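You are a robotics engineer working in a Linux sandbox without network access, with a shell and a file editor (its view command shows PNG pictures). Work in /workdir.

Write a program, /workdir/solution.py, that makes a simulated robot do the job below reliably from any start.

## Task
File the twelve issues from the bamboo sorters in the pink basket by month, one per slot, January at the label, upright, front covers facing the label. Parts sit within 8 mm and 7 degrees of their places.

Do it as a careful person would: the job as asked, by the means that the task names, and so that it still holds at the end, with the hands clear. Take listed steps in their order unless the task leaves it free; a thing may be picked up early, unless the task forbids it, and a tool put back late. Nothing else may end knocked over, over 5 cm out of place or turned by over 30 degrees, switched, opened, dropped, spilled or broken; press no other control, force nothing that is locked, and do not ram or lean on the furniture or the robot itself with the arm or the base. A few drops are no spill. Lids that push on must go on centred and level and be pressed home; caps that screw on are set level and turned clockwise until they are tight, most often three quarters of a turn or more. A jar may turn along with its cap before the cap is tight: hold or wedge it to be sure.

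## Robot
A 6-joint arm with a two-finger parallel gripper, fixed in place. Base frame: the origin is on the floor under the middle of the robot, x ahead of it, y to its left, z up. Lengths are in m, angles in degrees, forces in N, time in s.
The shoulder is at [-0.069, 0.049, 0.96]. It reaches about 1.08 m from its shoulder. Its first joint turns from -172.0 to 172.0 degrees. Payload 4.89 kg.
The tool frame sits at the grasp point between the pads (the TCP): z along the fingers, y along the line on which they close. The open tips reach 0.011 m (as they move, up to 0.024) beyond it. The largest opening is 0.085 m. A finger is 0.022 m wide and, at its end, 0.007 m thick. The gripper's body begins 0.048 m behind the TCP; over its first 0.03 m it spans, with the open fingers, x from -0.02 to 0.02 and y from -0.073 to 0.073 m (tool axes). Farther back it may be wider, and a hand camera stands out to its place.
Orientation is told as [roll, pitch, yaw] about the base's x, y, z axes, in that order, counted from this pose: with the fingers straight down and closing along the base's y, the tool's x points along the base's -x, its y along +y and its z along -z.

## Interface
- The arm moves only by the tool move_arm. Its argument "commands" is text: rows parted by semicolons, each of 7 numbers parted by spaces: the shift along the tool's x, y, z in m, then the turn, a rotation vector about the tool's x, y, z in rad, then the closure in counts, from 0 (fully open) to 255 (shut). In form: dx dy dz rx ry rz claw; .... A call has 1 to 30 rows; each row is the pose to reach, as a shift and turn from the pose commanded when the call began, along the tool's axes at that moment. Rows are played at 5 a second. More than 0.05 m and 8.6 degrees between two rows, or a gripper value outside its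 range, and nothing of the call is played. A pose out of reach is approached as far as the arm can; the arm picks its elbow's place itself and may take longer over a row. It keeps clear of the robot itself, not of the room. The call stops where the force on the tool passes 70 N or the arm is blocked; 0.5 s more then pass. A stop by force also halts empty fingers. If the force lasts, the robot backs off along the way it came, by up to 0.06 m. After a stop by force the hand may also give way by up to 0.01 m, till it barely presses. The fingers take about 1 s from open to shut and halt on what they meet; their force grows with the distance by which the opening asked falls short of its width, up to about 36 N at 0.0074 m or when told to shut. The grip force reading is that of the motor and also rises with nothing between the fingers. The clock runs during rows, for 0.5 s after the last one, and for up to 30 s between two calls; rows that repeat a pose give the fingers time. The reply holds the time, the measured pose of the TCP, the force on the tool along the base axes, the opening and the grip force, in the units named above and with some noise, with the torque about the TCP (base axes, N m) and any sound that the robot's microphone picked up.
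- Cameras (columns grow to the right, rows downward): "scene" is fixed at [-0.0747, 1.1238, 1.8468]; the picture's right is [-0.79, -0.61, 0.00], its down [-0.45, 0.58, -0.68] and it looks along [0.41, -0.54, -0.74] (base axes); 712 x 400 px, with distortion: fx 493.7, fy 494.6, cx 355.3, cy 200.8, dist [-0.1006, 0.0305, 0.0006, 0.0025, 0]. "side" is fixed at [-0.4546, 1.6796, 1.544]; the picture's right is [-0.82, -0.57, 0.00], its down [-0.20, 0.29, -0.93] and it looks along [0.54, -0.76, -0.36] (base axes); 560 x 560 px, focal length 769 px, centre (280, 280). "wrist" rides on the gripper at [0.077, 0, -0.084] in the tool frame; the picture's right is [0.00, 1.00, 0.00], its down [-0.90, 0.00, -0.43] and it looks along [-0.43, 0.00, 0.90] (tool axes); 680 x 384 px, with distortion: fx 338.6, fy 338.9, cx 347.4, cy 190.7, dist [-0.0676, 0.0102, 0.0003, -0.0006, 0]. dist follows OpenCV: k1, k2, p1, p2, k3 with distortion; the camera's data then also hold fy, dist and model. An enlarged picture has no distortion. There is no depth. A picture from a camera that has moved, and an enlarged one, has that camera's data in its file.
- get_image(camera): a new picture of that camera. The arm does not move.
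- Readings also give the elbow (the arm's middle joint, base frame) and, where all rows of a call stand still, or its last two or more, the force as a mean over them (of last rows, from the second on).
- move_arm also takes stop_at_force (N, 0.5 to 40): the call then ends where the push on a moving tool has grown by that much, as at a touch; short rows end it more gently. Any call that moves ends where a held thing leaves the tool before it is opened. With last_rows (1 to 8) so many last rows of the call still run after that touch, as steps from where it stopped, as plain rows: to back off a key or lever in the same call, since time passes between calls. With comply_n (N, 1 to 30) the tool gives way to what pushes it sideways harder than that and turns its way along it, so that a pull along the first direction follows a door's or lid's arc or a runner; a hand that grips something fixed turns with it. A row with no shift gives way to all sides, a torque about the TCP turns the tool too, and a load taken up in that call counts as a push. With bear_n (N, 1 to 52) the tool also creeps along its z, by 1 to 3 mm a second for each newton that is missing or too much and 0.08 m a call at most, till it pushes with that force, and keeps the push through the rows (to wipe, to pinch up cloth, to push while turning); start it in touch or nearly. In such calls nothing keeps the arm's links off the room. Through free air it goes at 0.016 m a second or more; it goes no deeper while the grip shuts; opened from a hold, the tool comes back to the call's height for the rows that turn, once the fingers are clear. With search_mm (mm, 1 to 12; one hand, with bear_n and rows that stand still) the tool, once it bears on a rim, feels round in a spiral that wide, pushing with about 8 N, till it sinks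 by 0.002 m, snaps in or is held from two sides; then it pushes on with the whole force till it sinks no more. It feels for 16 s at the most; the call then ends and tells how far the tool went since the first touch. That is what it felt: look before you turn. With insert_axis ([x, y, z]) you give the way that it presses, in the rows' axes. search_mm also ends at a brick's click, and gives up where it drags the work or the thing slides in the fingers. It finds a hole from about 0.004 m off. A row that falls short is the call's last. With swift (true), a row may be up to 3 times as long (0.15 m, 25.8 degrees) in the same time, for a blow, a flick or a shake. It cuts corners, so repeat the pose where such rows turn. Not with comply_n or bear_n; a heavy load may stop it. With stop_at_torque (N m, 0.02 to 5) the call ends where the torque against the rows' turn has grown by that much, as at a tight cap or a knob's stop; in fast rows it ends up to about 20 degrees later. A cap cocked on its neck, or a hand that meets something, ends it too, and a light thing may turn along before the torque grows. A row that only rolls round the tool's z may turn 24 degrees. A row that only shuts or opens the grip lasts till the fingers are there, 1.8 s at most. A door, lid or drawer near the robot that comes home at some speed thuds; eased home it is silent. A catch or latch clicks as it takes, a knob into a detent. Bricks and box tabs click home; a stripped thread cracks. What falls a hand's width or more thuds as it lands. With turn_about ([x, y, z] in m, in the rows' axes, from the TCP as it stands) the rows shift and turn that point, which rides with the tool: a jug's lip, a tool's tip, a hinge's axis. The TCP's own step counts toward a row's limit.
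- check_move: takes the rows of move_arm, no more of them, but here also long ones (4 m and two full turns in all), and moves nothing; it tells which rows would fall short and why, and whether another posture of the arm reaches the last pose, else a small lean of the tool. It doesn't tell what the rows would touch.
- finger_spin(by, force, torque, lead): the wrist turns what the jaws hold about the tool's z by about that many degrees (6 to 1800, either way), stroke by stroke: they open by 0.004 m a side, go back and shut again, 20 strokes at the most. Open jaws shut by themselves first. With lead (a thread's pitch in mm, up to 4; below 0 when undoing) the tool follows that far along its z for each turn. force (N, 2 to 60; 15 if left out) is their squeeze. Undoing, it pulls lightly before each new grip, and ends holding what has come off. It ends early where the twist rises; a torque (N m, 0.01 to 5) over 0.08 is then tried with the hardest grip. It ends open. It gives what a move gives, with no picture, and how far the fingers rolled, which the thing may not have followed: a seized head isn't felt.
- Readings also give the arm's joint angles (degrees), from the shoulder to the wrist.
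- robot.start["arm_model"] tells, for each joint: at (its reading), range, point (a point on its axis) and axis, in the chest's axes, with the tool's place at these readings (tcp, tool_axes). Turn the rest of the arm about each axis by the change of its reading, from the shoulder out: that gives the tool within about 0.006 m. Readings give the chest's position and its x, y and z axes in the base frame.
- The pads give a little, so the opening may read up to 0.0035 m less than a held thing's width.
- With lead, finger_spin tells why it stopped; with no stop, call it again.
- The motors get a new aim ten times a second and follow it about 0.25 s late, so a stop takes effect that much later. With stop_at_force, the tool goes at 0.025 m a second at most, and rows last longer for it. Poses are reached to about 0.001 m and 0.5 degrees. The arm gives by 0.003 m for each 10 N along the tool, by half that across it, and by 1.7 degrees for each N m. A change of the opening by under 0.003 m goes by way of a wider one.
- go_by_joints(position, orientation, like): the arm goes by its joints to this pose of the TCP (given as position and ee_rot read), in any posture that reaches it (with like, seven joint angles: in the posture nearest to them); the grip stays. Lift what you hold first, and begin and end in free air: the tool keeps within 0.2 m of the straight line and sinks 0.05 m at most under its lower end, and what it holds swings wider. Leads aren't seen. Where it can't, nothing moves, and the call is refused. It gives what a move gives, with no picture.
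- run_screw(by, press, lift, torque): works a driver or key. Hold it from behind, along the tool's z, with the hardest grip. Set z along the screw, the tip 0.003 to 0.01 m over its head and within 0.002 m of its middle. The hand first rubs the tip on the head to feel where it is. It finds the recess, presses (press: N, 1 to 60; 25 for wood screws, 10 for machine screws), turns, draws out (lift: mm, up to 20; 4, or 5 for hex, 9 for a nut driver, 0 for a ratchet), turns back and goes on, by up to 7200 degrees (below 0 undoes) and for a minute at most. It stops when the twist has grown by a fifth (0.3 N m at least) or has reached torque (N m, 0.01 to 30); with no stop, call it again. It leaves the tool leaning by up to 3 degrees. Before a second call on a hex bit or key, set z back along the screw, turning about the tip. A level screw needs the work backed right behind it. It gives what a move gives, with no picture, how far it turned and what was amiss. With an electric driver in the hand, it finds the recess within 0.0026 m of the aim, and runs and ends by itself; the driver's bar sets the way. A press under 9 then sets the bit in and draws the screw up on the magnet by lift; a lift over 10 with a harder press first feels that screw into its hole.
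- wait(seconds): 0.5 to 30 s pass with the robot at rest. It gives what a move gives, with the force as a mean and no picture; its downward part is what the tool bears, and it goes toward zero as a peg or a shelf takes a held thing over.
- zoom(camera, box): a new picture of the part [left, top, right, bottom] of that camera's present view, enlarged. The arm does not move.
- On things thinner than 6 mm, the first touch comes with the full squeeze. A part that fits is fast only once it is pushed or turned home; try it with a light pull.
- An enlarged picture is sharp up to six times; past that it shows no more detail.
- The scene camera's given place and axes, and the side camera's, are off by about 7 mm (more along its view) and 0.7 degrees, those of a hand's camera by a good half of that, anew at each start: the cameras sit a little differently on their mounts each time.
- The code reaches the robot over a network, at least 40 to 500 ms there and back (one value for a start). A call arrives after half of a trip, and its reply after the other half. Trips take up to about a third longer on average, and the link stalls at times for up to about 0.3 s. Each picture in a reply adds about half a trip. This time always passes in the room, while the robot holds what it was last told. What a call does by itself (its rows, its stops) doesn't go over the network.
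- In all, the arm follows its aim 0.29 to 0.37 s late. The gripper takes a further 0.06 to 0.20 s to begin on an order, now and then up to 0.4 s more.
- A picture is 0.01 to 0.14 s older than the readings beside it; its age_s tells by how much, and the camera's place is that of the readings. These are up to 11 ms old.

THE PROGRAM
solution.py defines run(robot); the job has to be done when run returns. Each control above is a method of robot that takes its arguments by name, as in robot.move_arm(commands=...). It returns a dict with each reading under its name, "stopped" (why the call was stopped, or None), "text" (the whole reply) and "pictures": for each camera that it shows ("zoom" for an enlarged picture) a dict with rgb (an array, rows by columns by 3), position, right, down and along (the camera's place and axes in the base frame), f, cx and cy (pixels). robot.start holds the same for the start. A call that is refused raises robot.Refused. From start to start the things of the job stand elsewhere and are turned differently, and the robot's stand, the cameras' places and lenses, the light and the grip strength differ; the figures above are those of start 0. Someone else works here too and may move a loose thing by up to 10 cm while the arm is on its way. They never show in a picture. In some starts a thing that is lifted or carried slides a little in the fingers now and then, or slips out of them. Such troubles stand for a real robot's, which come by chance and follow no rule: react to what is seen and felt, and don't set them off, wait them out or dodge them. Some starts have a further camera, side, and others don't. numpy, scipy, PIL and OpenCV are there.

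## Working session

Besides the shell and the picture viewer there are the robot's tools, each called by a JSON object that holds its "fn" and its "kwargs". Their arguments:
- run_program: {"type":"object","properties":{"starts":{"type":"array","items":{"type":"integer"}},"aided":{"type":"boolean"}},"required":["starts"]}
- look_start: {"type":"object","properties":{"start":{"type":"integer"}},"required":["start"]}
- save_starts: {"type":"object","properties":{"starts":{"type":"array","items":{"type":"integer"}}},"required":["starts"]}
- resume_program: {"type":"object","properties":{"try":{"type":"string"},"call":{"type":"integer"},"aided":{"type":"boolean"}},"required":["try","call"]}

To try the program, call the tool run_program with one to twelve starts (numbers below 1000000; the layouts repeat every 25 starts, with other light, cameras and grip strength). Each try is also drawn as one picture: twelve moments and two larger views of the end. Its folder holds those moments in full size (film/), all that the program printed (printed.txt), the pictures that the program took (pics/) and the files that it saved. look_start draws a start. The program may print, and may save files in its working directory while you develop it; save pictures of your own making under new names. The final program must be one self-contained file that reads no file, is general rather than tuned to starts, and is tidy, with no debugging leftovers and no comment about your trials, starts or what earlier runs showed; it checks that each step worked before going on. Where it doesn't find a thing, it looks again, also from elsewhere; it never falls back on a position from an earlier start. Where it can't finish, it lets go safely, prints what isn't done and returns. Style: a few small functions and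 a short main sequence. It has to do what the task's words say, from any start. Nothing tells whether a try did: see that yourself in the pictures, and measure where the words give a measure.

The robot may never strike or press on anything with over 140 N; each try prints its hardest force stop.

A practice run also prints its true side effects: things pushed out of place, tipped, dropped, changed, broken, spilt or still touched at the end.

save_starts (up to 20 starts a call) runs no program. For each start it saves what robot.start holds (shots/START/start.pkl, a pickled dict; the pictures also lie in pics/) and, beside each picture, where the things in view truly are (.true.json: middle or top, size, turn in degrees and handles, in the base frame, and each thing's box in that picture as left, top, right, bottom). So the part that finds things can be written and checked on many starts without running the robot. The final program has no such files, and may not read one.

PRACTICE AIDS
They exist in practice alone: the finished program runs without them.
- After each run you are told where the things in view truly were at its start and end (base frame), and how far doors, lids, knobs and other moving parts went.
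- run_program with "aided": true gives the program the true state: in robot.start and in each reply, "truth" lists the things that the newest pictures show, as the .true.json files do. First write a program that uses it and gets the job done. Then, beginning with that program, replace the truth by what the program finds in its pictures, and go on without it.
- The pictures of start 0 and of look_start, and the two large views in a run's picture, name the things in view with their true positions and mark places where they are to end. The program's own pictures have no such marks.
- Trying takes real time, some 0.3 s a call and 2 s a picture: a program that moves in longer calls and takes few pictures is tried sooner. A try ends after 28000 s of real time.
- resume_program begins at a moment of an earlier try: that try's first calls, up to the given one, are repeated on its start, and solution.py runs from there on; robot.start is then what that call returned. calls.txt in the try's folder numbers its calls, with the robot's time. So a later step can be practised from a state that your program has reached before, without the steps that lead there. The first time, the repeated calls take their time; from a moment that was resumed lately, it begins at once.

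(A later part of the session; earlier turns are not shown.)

View /workdir/runs/027_start613/film.png

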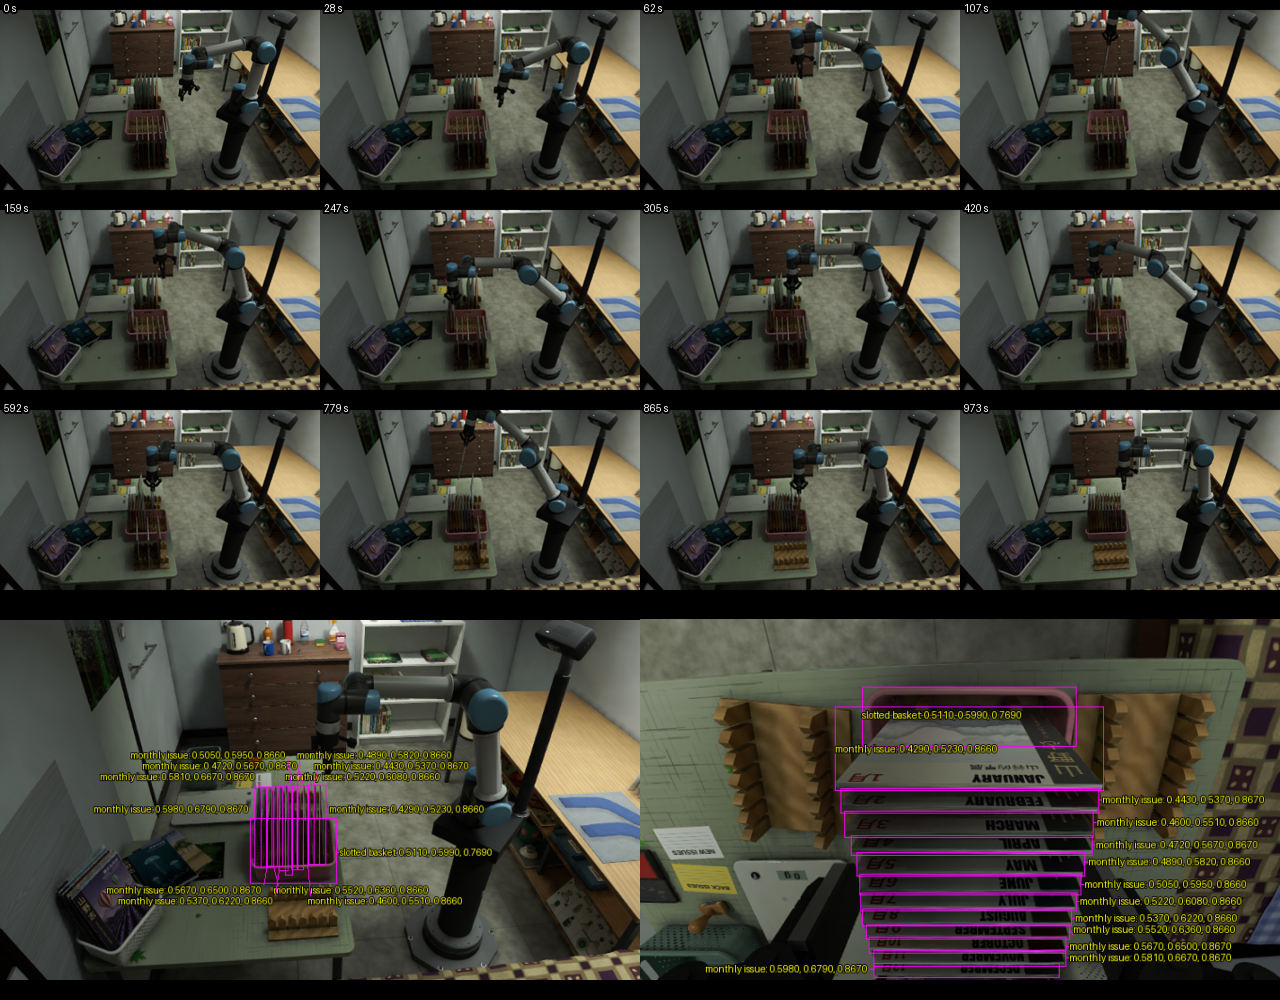

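{"fn": "run_program", "kwargs": {"starts": [611,612,614,615,616,617,618,619,620,621,622,623]}}

```text
start 611: the program ran to its end; ended at 763 s after 411 calls; force stops 0; side effects: none; picture: runs/028_start611/film.png
truly, at the start (base frame, m): slotted basket middle [0.508, 0.569, 0.769], turned -42.0 degrees; monthly issue middle [0.2, 0.694, 0.87], turned -39.0 degrees; monthly issue middle [0.224, 0.719, 0.87], turned -39.0 degrees; monthly issue middle [0.246, 0.745, 0.87], turned 141.0 degrees; monthly issue middle [0.265, 0.773, 0.87], turned 141.0 degrees; monthly issue middle [0.291, 0.796, 0.87], turned -39.0 degrees; monthly issue middle [0.31, 0.824, 0.87], turned -39.0 degrees; monthly issue middle [0.608, 0.279, 0.87], turned -43.0 degrees; monthly issue middle [0.631, 0.303, 0.87], turned -43.0 degrees; monthly issue middle [0.659, 0.324, 0.87], turned 137.0 degrees; monthly issue middle [0.682, 0.349, 0.87], turned -43.0 degrees; monthly issue middle [0.706, 0.374, 0.87], turned -43.0 degrees; monthly issue middle [0.727, 0.4, 0.87], turned -43.0 degrees; bamboo sorter middle [0.666, 0.336, 0.757], turned -43.0 degrees
truly, at the end (base frame, m): slotted basket middle [0.508, 0.569, 0.769], turned -42.0 degrees; monthly issue middle [0.517, 0.58, 0.866], turned -42.0 degrees; monthly issue middle [0.446, 0.501, 0.867], turned -42.0 degrees; monthly issue middle [0.572, 0.643, 0.866], turned -42.0 degrees; monthly issue middle [0.47, 0.532, 0.866], turned -42.0 degrees; monthly issue middle [0.545, 0.611, 0.866], turned -42.0 degrees; monthly issue middle [0.488, 0.548, 0.867], turned -42.0 degrees; monthly issue middle [0.558, 0.627, 0.866], turned -42.0 degrees; monthly issue middle [0.432, 0.486, 0.867], turned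 -42.0 degrees; monthly issue middle [0.501, 0.566, 0.866], turned -42.0 degrees; monthly issue middle [0.587, 0.658, 0.866], turned -42.0 degrees; monthly issue middle [0.46, 0.517, 0.867], turned -42.0 degrees; monthly issue middle [0.532, 0.595, 0.866], turned -42.0 degrees
truly, parts that move: parcel scale tare button slides from 0 (shut) to 2 (open) mm: -0 at the start, -0 to -0 on the way, -0 at the end; front half of issue eighteen turns from 0 (shut) to 178 (open) degrees: -0 at the start, -0 to -0 on the way, -0 at the end
All twelve are filed.

start 612: the program ran to its end; ended at 860 s after 428 calls; force stops 0; side effects: none; picture: runs/028_start612/film.png
truly, at the start (base frame, m): slotted basket middle [0.523, 0.576, 0.769], turned -46.0 degrees; monthly issue middle [0.227, 0.662, 0.87], turned -43.0 degrees; monthly issue middle [0.253, 0.685, 0.87], turned -43.0 degrees; monthly issue middle [0.276, 0.71, 0.87], turned 137.0 degrees; monthly issue middle [0.296, 0.738, 0.87], turned 137.0 degrees; monthly issue middle [0.324, 0.758, 0.87], turned -43.0 degrees; monthly issue middle [0.345, 0.785, 0.87], turned -43.0 degrees; monthly issue middle [0.611, 0.261, 0.87], turned -44.0 degrees; monthly issue middle [0.634, 0.285, 0.87], turned -44.0 degrees; monthly issue middle [0.662, 0.306, 0.87], turned 136.0 degrees; monthly issue middle [0.686, 0.33, 0.87], turned -44.0 degrees; monthly issue middle [0.709, 0.355, 0.87], turned -44.0 degrees; monthly issue middle [0.731, 0.382, 0.87], turned -44.0 degrees; bamboo sorter middle [0.669, 0.318, 0.757], turned -44.0 degrees
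truly, at the end (base frame, m): slotted basket middle [0.523, 0.576, 0.769], turned -46.0 degrees; monthly issue middle [0.534, 0.585, 0.866], turned -46.0 degrees; monthly issue middle [0.454, 0.508, 0.867], turned -46.0 degrees; monthly issue middle [0.593, 0.643, 0.867], turned -46.0 degrees; monthly issue middle [0.489, 0.539, 0.866], turned -46.0 degrees; monthly issue middle [0.564, 0.614, 0.866], turned -46.0 degrees; monthly issue middle [0.504, 0.554, 0.867], turned -46.0 degrees; monthly issue middle [0.578, 0.629, 0.866], turned -46.0 degrees; monthly issue middle [0.443, 0.496, 0.867], turned -46.0 degrees; monthly issue middle [0.519, 0.57, 0.866], turned -46.0 degrees; monthly issue middle [0.609, 0.658, 0.866], turned -46.0 degrees; monthly issue middle [0.473, 0.526, 0.866], turned -46.0 degrees; monthly issue middle [0.548, 0.6, 0.866], turned -46.0 degrees
truly, parts that move: front half of issue eighteen turns from 0 (shut) to 178 (open) degrees: -0 at the start, -0 to -0 on the way, -0 at the end; parcel scale tare button slides from 0 (shut) to 2 (open) mm: -0 at the start, -0 to -0 on the way, -0 at the end
July slipped out of the fingers.
All twelve are filed.

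start 614: the program ran to its end; ended at 884 s after 411 calls; force stops 0; side effects: none; picture: runs/028_start614/film.png
truly, at the start (base frame, m): slotted basket middle [0.475, 0.568, 0.769], turned -48.0 degrees; monthly issue middle [0.207, 0.686, 0.87], turned -45.0 degrees; monthly issue middle [0.233, 0.708, 0.87], turned -45.0 degrees; monthly issue middle [0.257, 0.732, 0.87], turned 135.0 degrees; monthly issue middle [0.279, 0.758, 0.87], turned 135.0 degrees; monthly issue middle [0.308, 0.778, 0.87], turned -45.0 degrees; monthly issue middle [0.33, 0.804, 0.87], turned -45.0 degrees; monthly issue middle [0.592, 0.313, 0.87], turned -51.0 degrees; monthly issue middle [0.618, 0.334, 0.87], turned -51.0 degrees; monthly issue middle [0.648, 0.351, 0.87], turned 129.0 degrees; monthly issue middle [0.675, 0.372, 0.87], turned -51.0 degrees; monthly issue middle [0.701, 0.394, 0.87], turned -51.0 degrees; monthly issue middle [0.725, 0.418, 0.87], turned -51.0 degrees; bamboo sorter middle [0.657, 0.362, 0.757], turned -51.0 degrees
truly, at the end (base frame, m): slotted basket middle [0.475, 0.568, 0.769], turned -48.0 degrees; monthly issue middle [0.484, 0.578, 0.867], turned -48.0 degrees; monthly issue middle [0.408, 0.507, 0.867], turned -48.0 degrees; monthly issue middle [0.547, 0.634, 0.867], turned -47.0 degrees; monthly issue middle [0.44, 0.535, 0.866], turned -48.0 degrees; monthly issue middle [0.516, 0.606, 0.866], turned -48.0 degrees; monthly issue middle [0.452, 0.547, 0.866], turned -48.0 degrees; monthly issue middle [0.532, 0.621, 0.866], turned -48.0 degrees; monthly issue middle [0.39, 0.49, 0.866], turned -48.0 degrees; monthly issue middle [0.47, 0.564, 0.866], turned -48.0 degrees; monthly issue middle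 [0.56, 0.646, 0.866], turned -47.0 degrees; monthly issue middle [0.424, 0.52, 0.867], turned -48.0 degrees; monthly issue middle [0.5, 0.593, 0.866], turned -48.0 degrees
truly, parts that move: parcel scale tare button slides from 0 (shut) to 2 (open) mm: -0 at the start, -0 to -0 on the way, -0 at the end; front half of issue eighteen turns from 0 (shut) to 178 (open) degrees: -0 at the start, -0 to -0 on the way, -0 at the end
All twelve are filed.

start 615: the program ran to its end; ended at 819 s after 411 calls; force stops 0; side effects: none; picture: runs/028_start615/film.png
truly, at the start (base frame, m): slotted basket middle [0.453, 0.544, 0.769], turned -45.0 degrees; monthly issue middle [0.172, 0.65, 0.87], turned -45.0 degrees; monthly issue middle [0.198, 0.672, 0.87], turned -45.0 degrees; monthly issue middle [0.222, 0.696, 0.87], turned 135.0 degrees; monthly issue middle [0.244, 0.722, 0.87], turned 135.0 degrees; monthly issue middle [0.273, 0.742, 0.87], turned -45.0 degrees; monthly issue middle [0.295, 0.768, 0.87], turned -45.0 degrees; monthly issue middle [0.604, 0.233, 0.87], turned -28.0 degrees; monthly issue middle [0.62, 0.263, 0.87], turned -28.0 degrees; monthly issue middle [0.641, 0.29, 0.87], turned 152.0 degrees; monthly issue middle [0.657, 0.32, 0.87], turned -28.0 degrees; monthly issue middle [0.673, 0.35, 0.87], turned -28.0 degrees; monthly issue middle [0.687, 0.381, 0.87], turned -28.0 degrees; bamboo sorter middle [0.645, 0.303, 0.757], turned -28.0 degrees
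truly, at the end (base frame, m): slotted basket middle [0.453, 0.544, 0.769], turned -45.0 degrees; monthly issue middle [0.463, 0.553, 0.866], turned -45.0 degrees; monthly issue middle [0.39, 0.478, 0.866], turned -45.0 degrees; monthly issue middle [0.525, 0.61, 0.867], turned -45.0 degrees; monthly issue middle [0.42, 0.507, 0.866], turned -45.0 degrees; monthly issue middle [0.494, 0.582, 0.866], turned -45.0 degrees; monthly issue middle [0.434, 0.524, 0.866], turned -45.0 degrees; monthly issue middle [0.508, 0.598, 0.866], turned -45.0 degrees; monthly issue middle [0.374, 0.464, 0.867], turned -45.0 degrees; monthly issue middle [0.448, 0.538, 0.867], turned -45.0 degrees; monthly issue middle [0.536, 0.629, 0.867], turned -45.0 degrees; monthly issue middle [0.404, 0.494, 0.866], turned -45.0 degrees; monthly issue middle [0.479, 0.568, 0.866], turned -45.0 degrees
truly, parts that move: front half of issue eighteen turns from 0 (shut) to 178 (open) degrees: -0 at the start, -0 to -0 on the way, -0 at the end; parcel scale tare button slides from 0 (shut) to 2 (open) mm: -0 at the start, -0 to -0 on the way, -0 at the end
All twelve are filed.

start 616: the program ran to its end; ended at 958 s after 412 calls; force stops 0; side effects: none; picture: runs/028_start616/film.png
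truly, at the start (base frame, m): slotted basket middle [0.503, 0.537, 0.769], turned -44.0 degrees; monthly issue middle [0.243, 0.65, 0.87], turned -45.0 degrees; monthly issue middle [0.269, 0.672, 0.87], turned -45.0 degrees; monthly issue middle [0.293, 0.696, 0.87], turned 135.0 degrees; monthly issue middle [0.315, 0.722, 0.87], turned 135.0 degrees; monthly issue middle [0.343, 0.742, 0.87], turned -45.0 degrees; monthly issue middle [0.365, 0.768, 0.87], turned -45.0 degrees; monthly issue middle [0.649, 0.252, 0.87], turned -43.0 degrees; monthly issue middle [0.672, 0.277, 0.87], turned -43.0 degrees; monthly issue middle [0.7, 0.298, 0.87], turned 137.0 degrees; monthly issue middle [0.723, 0.323, 0.87], turned -43.0 degrees; monthly issue middle [0.746, 0.348, 0.87], turned -43.0 degrees; monthly issue middle [0.767, 0.375, 0.87], turned -43.0 degrees
truly, at the end (base frame, m): slotted basket middle [0.502, 0.537, 0.769], turned -44.0 degrees; monthly issue middle [0.511, 0.546, 0.867], turned -44.0 degrees; monthly issue middle [0.44, 0.47, 0.866], turned -44.0 degrees; monthly issue middle [0.569, 0.608, 0.867], turned -44.0 degrees; monthly issue middle [0.467, 0.503, 0.866], turned -44.0 degrees; monthly issue middle [0.542, 0.575, 0.867], turned -44.0 degrees; monthly issue middle [0.483, 0.516, 0.866], turned -44.0 degrees; monthly issue middle [0.555, 0.592, 0.866], turned -44.0 degrees; monthly issue middle [0.425, 0.455, 0.866], turned -44.0 degrees; monthly issue middle [0.496, 0.532, 0.866], turned -44.0 degrees; monthly issue middle [0.584, 0.622, 0.866], turned -44.0 degrees; monthly issue middle [0.454, 0.486, 0.866], turned -44.0 degrees; monthly issue middle [0.525, 0.563, 0.867], turned -44.0 degrees
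truly, parts that move: parcel scale tare button slides from 0 (shut) to 2 (open) mm: -0 at the start, -0 to -0 on the way, -0 at the end; front half of issue eighteen turns from 0 (shut) to 178 (open) degrees: -0 at the start, -0 to -0 on the way, -0 at the end
All twelve are filed.

start 617: the program ran to its end; ended at 833 s after 445 calls; force stops 0; side effects: none; picture: runs/028_start617/film.png
truly, at the start (base frame, m): slotted basket middle [0.509, 0.598, 0.769], turned -46.0 degrees; monthly issue middle [0.239, 0.724, 0.87], turned -48.0 degrees; monthly issue middle [0.267, 0.745, 0.87], turned -48.0 degrees; monthly issue middle [0.292, 0.767, 0.87], turned 132.0 degrees; monthly issue middle [0.316, 0.792, 0.87], turned 132.0 degrees; monthly issue middle [0.345, 0.81, 0.87], turned -48.0 degrees; monthly issue middle [0.368, 0.835, 0.87], turned -48.0 degrees; monthly issue middle [0.635, 0.331, 0.87], turned -52.0 degrees; monthly issue middle [0.661, 0.352, 0.87], turned -52.0 degrees; monthly issue middle [0.692, 0.368, 0.87], turned 128.0 degrees; monthly issue middle [0.719, 0.389, 0.87], turned -52.0 degrees; monthly issue middle [0.745, 0.41, 0.87], turned -52.0 degrees; monthly issue middle [0.77, 0.434, 0.87], turned -52.0 degrees
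truly, at the end (base frame, m): slotted basket middle [0.509, 0.598, 0.769], turned -46.0 degrees; monthly issue middle [0.52, 0.606, 0.867], turned -46.0 degrees; monthly issue middle [0.444, 0.533, 0.866], turned -46.0 degrees; monthly issue middle [0.579, 0.665, 0.867], turned -47.0 degrees; monthly issue middle [0.472, 0.565, 0.866], turned -46.0 degrees; monthly issue middle [0.551, 0.635, 0.866], turned -46.0 degrees; monthly issue middle [0.486, 0.581, 0.866], turned -46.0 degrees; monthly issue middle [0.564, 0.651, 0.866], turned -46.0 degrees; monthly issue middle [0.426, 0.517, 0.866], turned -46.0 degrees; monthly issue middle [0.504, 0.593, 0.866], turned -46.0 degrees; monthly issue middle [0.598, 0.678, 0.866], turned -46.0 degrees; monthly issue middle [0.459, 0.548, 0.867], turned -46.0 degrees; monthly issue middle [0.536, 0.62, 0.866], turned -46.0 degrees
truly, parts that move: parcel scale tare button slides from 0 (shut) to 2 (open) mm: -0 at the start, -0 to -0 on the way, -0 at the end; front half of issue eighteen turns from 0 (shut) to 178 (open) degrees: -0 at the start, -0 to -0 on the way, -0 at the end
July slipped out of the fingers.
July slipped out of the fingers.
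All twelve are filed.

start 618: the program ran to its end; ended at 850 s after 435 calls; force stops 0; side effects: none; picture: runs/028_start618/film.png
truly, at the start (base frame, m): slotted basket middle [0.586, 0.561, 0.769], turned -46.0 degrees; monthly issue middle [0.291, 0.672, 0.87], turned -52.0 degrees; monthly issue middle [0.32, 0.691, 0.87], turned -52.0 degrees; monthly issue middle [0.347, 0.712, 0.87], turned 128.0 degrees; monthly issue middle [0.371, 0.735, 0.87], turned 128.0 degrees; monthly issue middle [0.402, 0.752, 0.87], turned -52.0 degrees; monthly issue middle [0.426, 0.775, 0.87], turned -52.0 degrees; monthly issue middle [0.7, 0.247, 0.87], turned -38.0 degrees; monthly issue middle [0.721, 0.273, 0.87], turned -38.0 degrees; monthly issue middle [0.747, 0.296, 0.87], turned 142.0 degrees; monthly issue middle [0.768, 0.323, 0.87], turned -38.0 degrees; monthly issue middle [0.789, 0.35, 0.87], turned -38.0 degrees; monthly issue middle [0.807, 0.379, 0.87], turned -38.0 degrees
truly, at the end (base frame, m): slotted basket middle [0.582, 0.56, 0.769], turned -46.0 degrees; monthly issue middle [0.592, 0.569, 0.866], turned -46.0 degrees; monthly issue middle [0.517, 0.496, 0.866], turned -46.0 degrees; monthly issue middle [0.653, 0.628, 0.866], turned -46.0 degrees; monthly issue middle [0.546, 0.525, 0.867], turned -46.0 degrees; monthly issue middle [0.623, 0.597, 0.866], turned -46.0 degrees; monthly issue middle [0.562, 0.54, 0.866], turned -46.0 degrees; monthly issue middle [0.638, 0.613, 0.866], turned -46.0 degrees; monthly issue middle [0.502, 0.481, 0.866], turned -46.0 degrees; monthly issue middle [0.576, 0.556, 0.866], turned -46.0 degrees; monthly issue middle [0.665, 0.64, 0.866], turned -46.0 degrees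; monthly issue middle [0.532, 0.51, 0.866], turned -46.0 degrees; monthly issue middle [0.607, 0.583, 0.867], turned -46.0 degrees
truly, parts that move: parcel scale tare button slides from 0 (shut) to 2 (open) mm: -0 at the start, -0 to -0 on the way, -0 at the end; front half of issue eighteen turns from 0 (shut) to 178 (open) degrees: -0 at the start, -0 to -0 on the way, -0 at the end
All twelve are filed.

start 619: the program ran to its end; ended at 884 s after 411 calls; force stops 0; side effects: none; picture: runs/028_start619/film.png
truly, at the start (base frame, m): slotted basket middle [0.494, 0.589, 0.769], turned -49.0 degrees; monthly issue middle [0.206, 0.685, 0.87], turned -41.0 degrees; monthly issue middle [0.23, 0.709, 0.87], turned -41.0 degrees; monthly issue middle [0.252, 0.735, 0.87], turned 139.0 degrees; monthly issue middle [0.272, 0.763, 0.87], turned 139.0 degrees; monthly issue middle [0.299, 0.785, 0.87], turned -41.0 degrees; monthly issue middle [0.319, 0.812, 0.87], turned -41.0 degrees; monthly issue middle [0.6, 0.306, 0.87], turned -50.0 degrees; monthly issue middle [0.627, 0.328, 0.87], turned -50.0 degrees; monthly issue middle [0.656, 0.345, 0.87], turned 130.0 degrees; monthly issue middle [0.683, 0.367, 0.87], turned -50.0 degrees; monthly issue middle [0.709, 0.389, 0.87], turned -50.0 degrees; monthly issue middle [0.733, 0.413, 0.87], turned -50.0 degrees
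truly, at the end (base frame, m): slotted basket middle [0.494, 0.589, 0.769], turned -49.0 degrees; monthly issue middle [0.504, 0.598, 0.866], turned -49.0 degrees; monthly issue middle [0.425, 0.528, 0.867], turned -49.0 degrees; monthly issue middle [0.566, 0.655, 0.867], turned -49.0 degrees; monthly issue middle [0.453, 0.556, 0.866], turned -49.0 degrees; monthly issue middle [0.536, 0.627, 0.866], turned -49.0 degrees; monthly issue middle [0.473, 0.57, 0.867], turned -49.0 degrees; monthly issue middle [0.551, 0.64, 0.867], turned -49.0 degrees; monthly issue middle [0.411, 0.515, 0.866], turned -49.0 degrees; monthly issue middle [0.488, 0.586, 0.866], turned -49.0 degrees; monthly issue middle [0.583, 0.667, 0.867], turned -49.0 degrees; monthly issue middle [0.441, 0.543, 0.866], turned -49.0 degrees; monthly issue middle [0.52, 0.613, 0.866], turned -49.0 degrees
truly, parts that move: front half of issue eighteen turns from 0 (shut) to 178 (open) degrees: -0 at the start, -0 to -0 on the way, -0 at the end; parcel scale tare button slides from 0 (shut) to 2 (open) mm: -0 at the start, -0 to -0 on the way, -0 at the end
All twelve are filed.

start 620: the program ran to its end; ended at 878 s after 456 calls; force stops 0; side effects: none; picture: runs/028_start620/film.png
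truly, at the start (base frame, m): slotted basket middle [0.483, 0.648, 0.769], turned -45.0 degrees; monthly issue middle [0.172, 0.721, 0.87], turned -45.0 degrees; monthly issue middle [0.198, 0.743, 0.87], turned -45.0 degrees; monthly issue middle [0.222, 0.767, 0.87], turned 135.0 degrees; monthly issue middle [0.244, 0.793, 0.87], turned 135.0 degrees; monthly issue middle [0.272, 0.813, 0.87], turned -45.0 degrees; monthly issue middle [0.294, 0.839, 0.87], turned -45.0 degrees; monthly issue middle [0.565, 0.345, 0.87], turned -62.0 degrees; monthly issue middle [0.595, 0.361, 0.87], turned -62.0 degrees; monthly issue middle [0.628, 0.371, 0.87], turned 118.0 degrees; monthly issue middle [0.658, 0.387, 0.87], turned -62.0 degrees; monthly issue middle [0.688, 0.403, 0.87], turned -62.0 degrees; monthly issue middle [0.717, 0.422, 0.87], turned -62.0 degrees; bamboo sorter middle [0.638, 0.38, 0.757], turned -62.0 degrees
truly, at the end (base frame, m): slotted basket middle [0.481, 0.645, 0.769], turned -45.0 degrees; monthly issue middle [0.491, 0.654, 0.867], turned -45.0 degrees; monthly issue middle [0.417, 0.58, 0.866], turned -45.0 degrees; monthly issue middle [0.552, 0.713, 0.866], turned -45.0 degrees; monthly issue middle [0.448, 0.609, 0.866], turned -45.0 degrees; monthly issue middle [0.521, 0.683, 0.867], turned -45.0 degrees; monthly issue middle [0.462, 0.623, 0.867], turned -45.0 degrees; monthly issue middle [0.536, 0.698, 0.867], turned -45.0 degrees; monthly issue middle [0.403, 0.564, 0.867], turned -45.0 degrees; monthly issue middle [0.476, 0.639, 0.867], turned -45.0 degrees; monthly issue middle [0.563, 0.726, 0.866], turned -45.0 degrees; monthly issue middle [0.432, 0.594, 0.867], turned -45.0 degrees; monthly issue middle [0.506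, 0.669, 0.867], turned -45.0 degrees
truly, parts that move: front half of issue eighteen turns from 0 (shut) to 178 (open) degrees: -0 at the start, -0 to -0 on the way, -0 at the end; parcel scale tare button slides from 0 (shut) to 2 (open) mm: -0 at the start, -0 to -0 on the way, -0 at the end
All twelve are filed.

start 621: the program ran to its end; ended at 817 s after 427 calls; force stops 0; side effects: none; picture: runs/028_start621/film.png
truly, at the start (base frame, m): slotted basket middle [0.48, 0.558, 0.769], turned -41.0 degrees; monthly issue middle [0.163, 0.661, 0.87], turned -46.0 degrees; monthly issue middle [0.189, 0.683, 0.87], turned -46.0 degrees; monthly issue middle [0.214, 0.706, 0.87], turned 134.0 degrees; monthly issue middle [0.236, 0.732, 0.87], turned 134.0 degrees; monthly issue middle [0.265, 0.751, 0.87], turned -46.0 degrees; monthly issue middle [0.287, 0.777, 0.87], turned -46.0 degrees; monthly issue middle [0.549, 0.25, 0.87], turned -50.0 degrees; monthly issue middle [0.575, 0.272, 0.87], turned -50.0 degrees; monthly issue middle [0.605, 0.29, 0.87], turned 130.0 degrees; monthly issue middle [0.631, 0.312, 0.87], turned -50.0 degrees; monthly issue middle [0.657, 0.334, 0.87], turned -50.0 degrees; monthly issue middle [0.681, 0.358, 0.87], turned -50.0 degrees
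truly, at the end (base frame, m): slotted basket middle [0.48, 0.558, 0.769], turned -41.0 degrees; monthly issue middle [0.489, 0.567, 0.867], turned -41.0 degrees; monthly issue middle [0.42, 0.488, 0.866], turned -41.0 degrees; monthly issue middle [0.543, 0.631, 0.867], turned -40.0 degrees; monthly issue middle [0.449, 0.519, 0.867], turned -41.0 degrees; monthly issue middle [0.516, 0.599, 0.867], turned -40.0 degrees; monthly issue middle [0.459, 0.533, 0.866], turned -41.0 degrees; monthly issue middle [0.529, 0.617, 0.866], turned -41.0 degrees; monthly issue middle [0.406, 0.472, 0.867], turned -40.0 degrees; monthly issue middle [0.475, 0.553, 0.866], turned -41.0 degrees; monthly issue middle [0.556, 0.644, 0.866], turned -41.0 degrees; monthly issue middle [0.431, 0.502, 0.866], turned -40.0 degrees; monthly issue middle [0.502, 0.585, 0.866], turned -41.0 degrees
truly, parts that move: front half of issue eighteen turns from 0 (shut) to 178 (open) degrees: -0 at the start, -0 to -0 on the way, -0 at the end; front half of issue sixteen turns from 0 (shut) to 178 (open) degrees: -0 at the start, -0 to -0 on the way, -0 at the end; parcel scale tare button slides from 0 (shut) to 2 (open) mm: -0 at the start, -0 to -0 on the way, -0 at the end
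August slipped out of the fingers.
All twelve are filed.

start 622: the program ran to its end; ended at 878 s after 411 calls; force stops 0; side effects: none; picture: runs/028_start622/film.png
truly, at the start (base frame, m): slotted basket middle [0.495, 0.583, 0.769], turned -42.0 degrees; monthly issue middle [0.207, 0.686, 0.87], turned -45.0 degrees; monthly issue middle [0.233, 0.708, 0.87], turned -45.0 degrees; monthly issue middle [0.257, 0.732, 0.87], turned 135.0 degrees; monthly issue middle [0.279, 0.758, 0.87], turned 135.0 degrees; monthly issue middle [0.308, 0.778, 0.87], turned -45.0 degrees; monthly issue middle [0.33, 0.804, 0.87], turned -45.0 degrees; monthly issue middle [0.587, 0.298, 0.87], turned -44.0 degrees; monthly issue middle [0.61, 0.322, 0.87], turned -44.0 degrees; monthly issue middle [0.638, 0.343, 0.87], turned 136.0 degrees; monthly issue middle [0.662, 0.367, 0.87], turned -44.0 degrees; monthly issue middle [0.686, 0.392, 0.87], turned -44.0 degrees; monthly issue middle [0.707, 0.418, 0.87], turned -44.0 degrees; bamboo sorter middle [0.646, 0.354, 0.757], turned -44.0 degrees
truly, at the end (base frame, m): slotted basket middle [0.495, 0.583, 0.769], turned -42.0 degrees; monthly issue middle [0.503, 0.594, 0.867], turned -42.0 degrees; monthly issue middle [0.433, 0.515, 0.867], turned -42.0 degrees; monthly issue middle [0.558, 0.659, 0.866], turned -42.0 degrees; monthly issue middle [0.46, 0.548, 0.867], turned -42.0 degrees; monthly issue middle [0.531, 0.626, 0.866], turned -42.0 degrees; monthly issue middle [0.476, 0.563, 0.866], turned -42.0 degrees; monthly issue middle [0.546, 0.641, 0.867], turned -42.0 degrees; monthly issue middle [0.42, 0.499, 0.867], turned -42.0 degrees; monthly issue middle [0.49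, 0.579, 0.866], turned -42.0 degrees; monthly issue middle [0.573, 0.673, 0.866], turned -42.0 degrees; monthly issue middle [0.449, 0.53, 0.867], turned -42.0 degrees; monthly issue middle [0.517, 0.61, 0.867], turned -42.0 degrees
truly, parts that move: front half of issue eighteen turns from 0 (shut) to 178 (open) degrees: -0 at the start, -0 to -0 on the way, -0 at the end; parcel scale tare button slides from 0 (shut) to 2 (open) mm: -0 at the start, -0 to -0 on the way, -0 at the end
All twelve are filed.

start 623: the program ran to its end; ended at 810 s after 428 calls; force stops 0; side effects: none; picture: runs/028_start623/film.png
truly, at the start (base frame, m): slotted basket middle [0.457, 0.629, 0.769], turned -43.0 degrees; monthly issue middle [0.172, 0.721, 0.87], turned -45.0 degrees; monthly issue middle [0.198, 0.743, 0.87], turned -45.0 degrees; monthly issue middle [0.222, 0.767, 0.87], turned 135.0 degrees; monthly issue middle [0.244, 0.793, 0.87], turned 135.0 degrees; monthly issue middle [0.273, 0.813, 0.87], turned -45.0 degrees; monthly issue middle [0.295, 0.839, 0.87], turned -45.0 degrees; monthly issue middle [0.545, 0.343, 0.87], turned -44.0 degrees; monthly issue middle [0.569, 0.367, 0.87], turned -44.0 degrees; monthly issue middle [0.597, 0.388, 0.87], turned 136.0 degrees; monthly issue middle [0.621, 0.412, 0.87], turned -44.0 degrees; monthly issue middle [0.645, 0.436, 0.87], turned -44.0 degrees; monthly issue middle [0.666, 0.463, 0.87], turned -44.0 degrees
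truly, at the end (base frame, m): slotted basket middle [0.457, 0.629, 0.769], turned -43.0 degrees; monthly issue middle [0.468, 0.638, 0.867], turned -43.0 degrees; monthly issue middle [0.395, 0.561, 0.867], turned -43.0 degrees; monthly issue middle [0.523, 0.701, 0.866], turned -43.0 degrees; monthly issue middle [0.421, 0.59, 0.866], turned -43.0 degrees; monthly issue middle [0.494, 0.67, 0.866], turned -43.0 degrees; monthly issue middle [0.438, 0.608, 0.866], turned -43.0 degrees; monthly issue middle [0.51, 0.685, 0.866], turned -43.0 degrees; monthly issue middle [0.382, 0.545, 0.867], turned -43.0 degrees; monthly issue middle [0.449, 0.622, 0.866], turned -43.0 degrees; monthly issue middle [0.537, 0.718, 0.866], turned -43.0 degrees; monthly issue middle [0.41, 0.577, 0.866], turned -43.0 degrees; monthly issue middle [0.481, 0.654, 0.866], turned -43.0 degrees
truly, parts that move: front half of issue eighteen turns from 0 (shut) to 178 (open) degrees: -0 at the start, -0 to -0 on the way, -0 at the end; parcel scale tare button slides from 0 (shut) to 2 (open) mm: -0 at the start, -0 to -0 on the way, -0 at the end
September slipped out of the fingers.
All twelve are filed.
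```

```bash
cd /workdir && cat > /tmp/r28.txt <<'EOF'
611 508 569 -42|517 580 446 501 572 643 470 532 545 611 488 548 558 627 432 486 501 566 587 658 460 517 532 595
612 523 576 -46|534 585 454 508 593 643 489 539 564 614 504 554 578 629 443 496 519 570 609 658 473 526 548 600
614 475 568 -48|484 578 408 507 547 634 440 535 516 606 452 547 532 621 390 490 470 564 560 646 424 520 500 593
615 453 544 -45|463 553 390 478 525 610 420 507 494 582 434 524 508 598 374 464 448 538 536 629 404 494 479 568
616 502 537 -44|511 546 440 470 569 608 467 503 542 575 483 516 555 592 425 455 496 532 584 622 454 486 525 563
617 509 598 -46|520 606 444 533 579 665 472 565 551 635 486 581 564 651 426 517 504 593 598 678 459 548 536 620
618 582 560 -46|592 569 517 496 653 628 546 525 623 597 562 540 638 613 502 481 576 556 665 640 532 510 607 583
619 494 589 -49|504 598 425 528 566 655 453 556 536 627 473 570 551 640 411 515 488 586 583 667 441 543 520 613
620 481 645 -45|491 654 417 580 552 713 448 609 521 683 462 623 536 698 403 564 476 639 563 726 432 594 506 669
621 480 558 -41|489 567 420 488 543 631 449 519 516 599 459 533 529 617 406 472 475 553 556 644 431 502 502 585
622 495 583 -42|503 594 433 515 558 659 460 548 531 626 476 563 546 641 420 499 490 579 573 673 449 530 517 610
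623 457 629 -43|468 638 395 561 523 701 421 590 494 670 438 608 510 685 382 545 449 622 537 718 410 577 481 654
EOF
python3 dev/e21.py /tmp/r28.txt; cat dev/chk.py; ls runs/028_start617 runs/028_start617/film; md5sum solution.py; grep -nE "open\(|imwrite|pickle|truth|\.save|np\.load" solution.py; grep -h slipped runs/027_*/printed.txt runs/028_*/printed.txt | wc -l; grep -l slipped runs/027_*/printed.txt runs/028_*/printed.txt; grep -il thud runs/027_*/calls.txt runs/028_*/calls.txt
```

```text
611 n12 max 4.8 (month 6) u -0.4..3.9 v -3.5..0.4 yaw 0
612 n12 max 3.8 (month 7) u -2.4..3.7 v 0.1..3.0 yaw 0
614 n12 max 4.5 (month 4) u -0.1..4.4 v -1.9..1.5 yaw 0
615 n12 max 5.2 (month 11) u 2.7..3.9 v -1.4..4.2 yaw 0
616 n12 max 4.0 (month 4) u 2.2..3.7 v -1.6..2.4 yaw 0
617 n12 max 5.9 (month 12) u -0.5..4.1 v -3.7..4.3 yaw 0
618 n12 max 3.8 (month 11) u -0.2..3.8 v -1.3..1.9 yaw 0
619 n12 max 4.5 (month 1) u -0.1..4.3 v -2.6..1.4 yaw 0
620 n12 max 4.3 (month 11) u -0.2..3.8 v 0.7..2.1 yaw 0
621 n12 max 3.6 (month 10) u -1.1..3.4 v -1.7..2.2 yaw 0
622 n12 max 5.8 (month 11) u 2.5..4.2 v -4.0..1.3 yaw 0
623 n12 max 4.7 (month 12) u -0.6..4.2 v -2.2..2.4 yaw 0
import sys,glob,ast,numpy as np
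M=[7,2,11,4,9,5,10,1,6,12,3,8]
def check(b,iss):
    a=np.radians(b[2]); al=np.array([np.cos(a),np.sin(a)]); aw=np.array([-np.sin(a),np.cos(a)])
    E=np.array([[(np.array(t[:2])-b[:2])@aw-(m-6.5)*.021,(np.array(t[:2])-b[:2])@al,t[2]-.8665,(t[3]-b[2])/1000] for m,t in zip(M,iss)])*1000
    d=np.linalg.norm(E[:,:3],axis=1)
    return 'n%d max %.1f (month %d) u %.1f..%.1f v %.1f..%.1f yaw %.0f'%(len(iss),d.max(),M[d.argmax()],E[:,0].min(),E[:,0].max(),E[:,1].min(),E[:,1].max(),abs(E[:,3]).max())
if __name__=='__main__':
  for d in sorted(glob.glob('/workdir/runs/%s_*'%sys.argv[1])):
    l=[l for l in open(d+'/log.txt') if l.startswith('END')]
    if not l: print(d[-9:],'no END'); continue
    T=ast.literal_eval(l[0][4:]); b=[t for t in T if t['name']=='slotted basket'][0]
    print(d[-9:],check(np.array([*b['centre'][:2],b['yaw']]),[(*t['centre'],t['yaw']) for t in T if t['name']=='monthly issue']))
runs/028_start617:
calls.txt
film
film.png
pics
printed.txt
solution.py

runs/028_start617/film:
00_0s.png
01_33s.png
02_59s.png
03_101s.png
04_147s.png
05_209s.png
06_262s.png
07_371s.png
08_512s.png
09_667s.png
10_740s.png
11_833s.png
2dbca6d5bb36985bd01942d7465881a8  solution.py
12
runs/027_start600/printed.txt
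runs/027_start601/printed.txt
runs/027_start603/printed.txt
runs/027_start606/printed.txt
runs/028_start612/printed.txt
runs/028_start617/printed.txt
runs/028_start621/printed.txt
runs/028_start623/printed.txt
```

View /workdir/runs/028_start617/film.png

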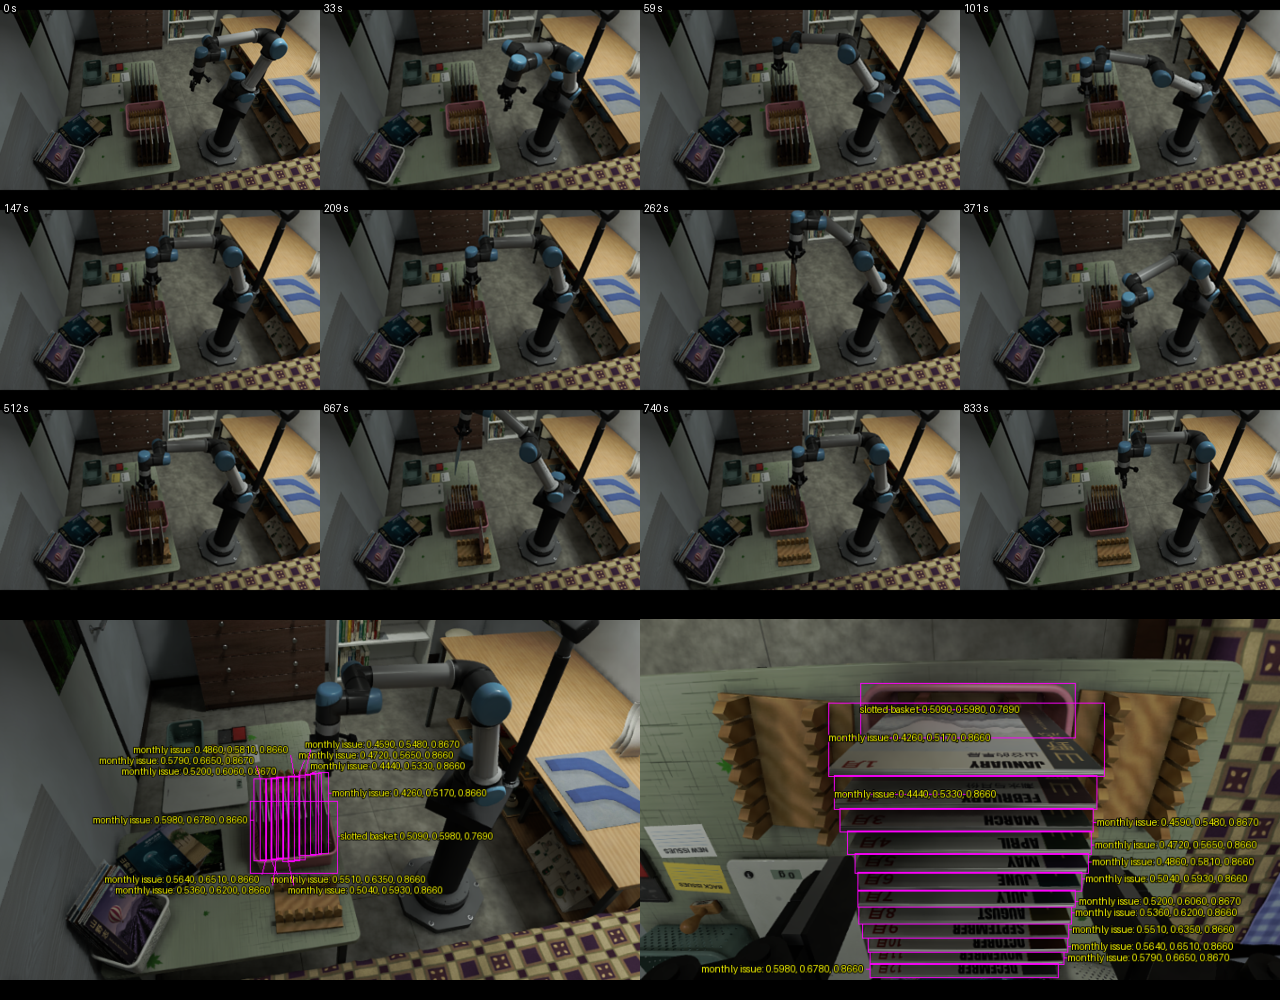

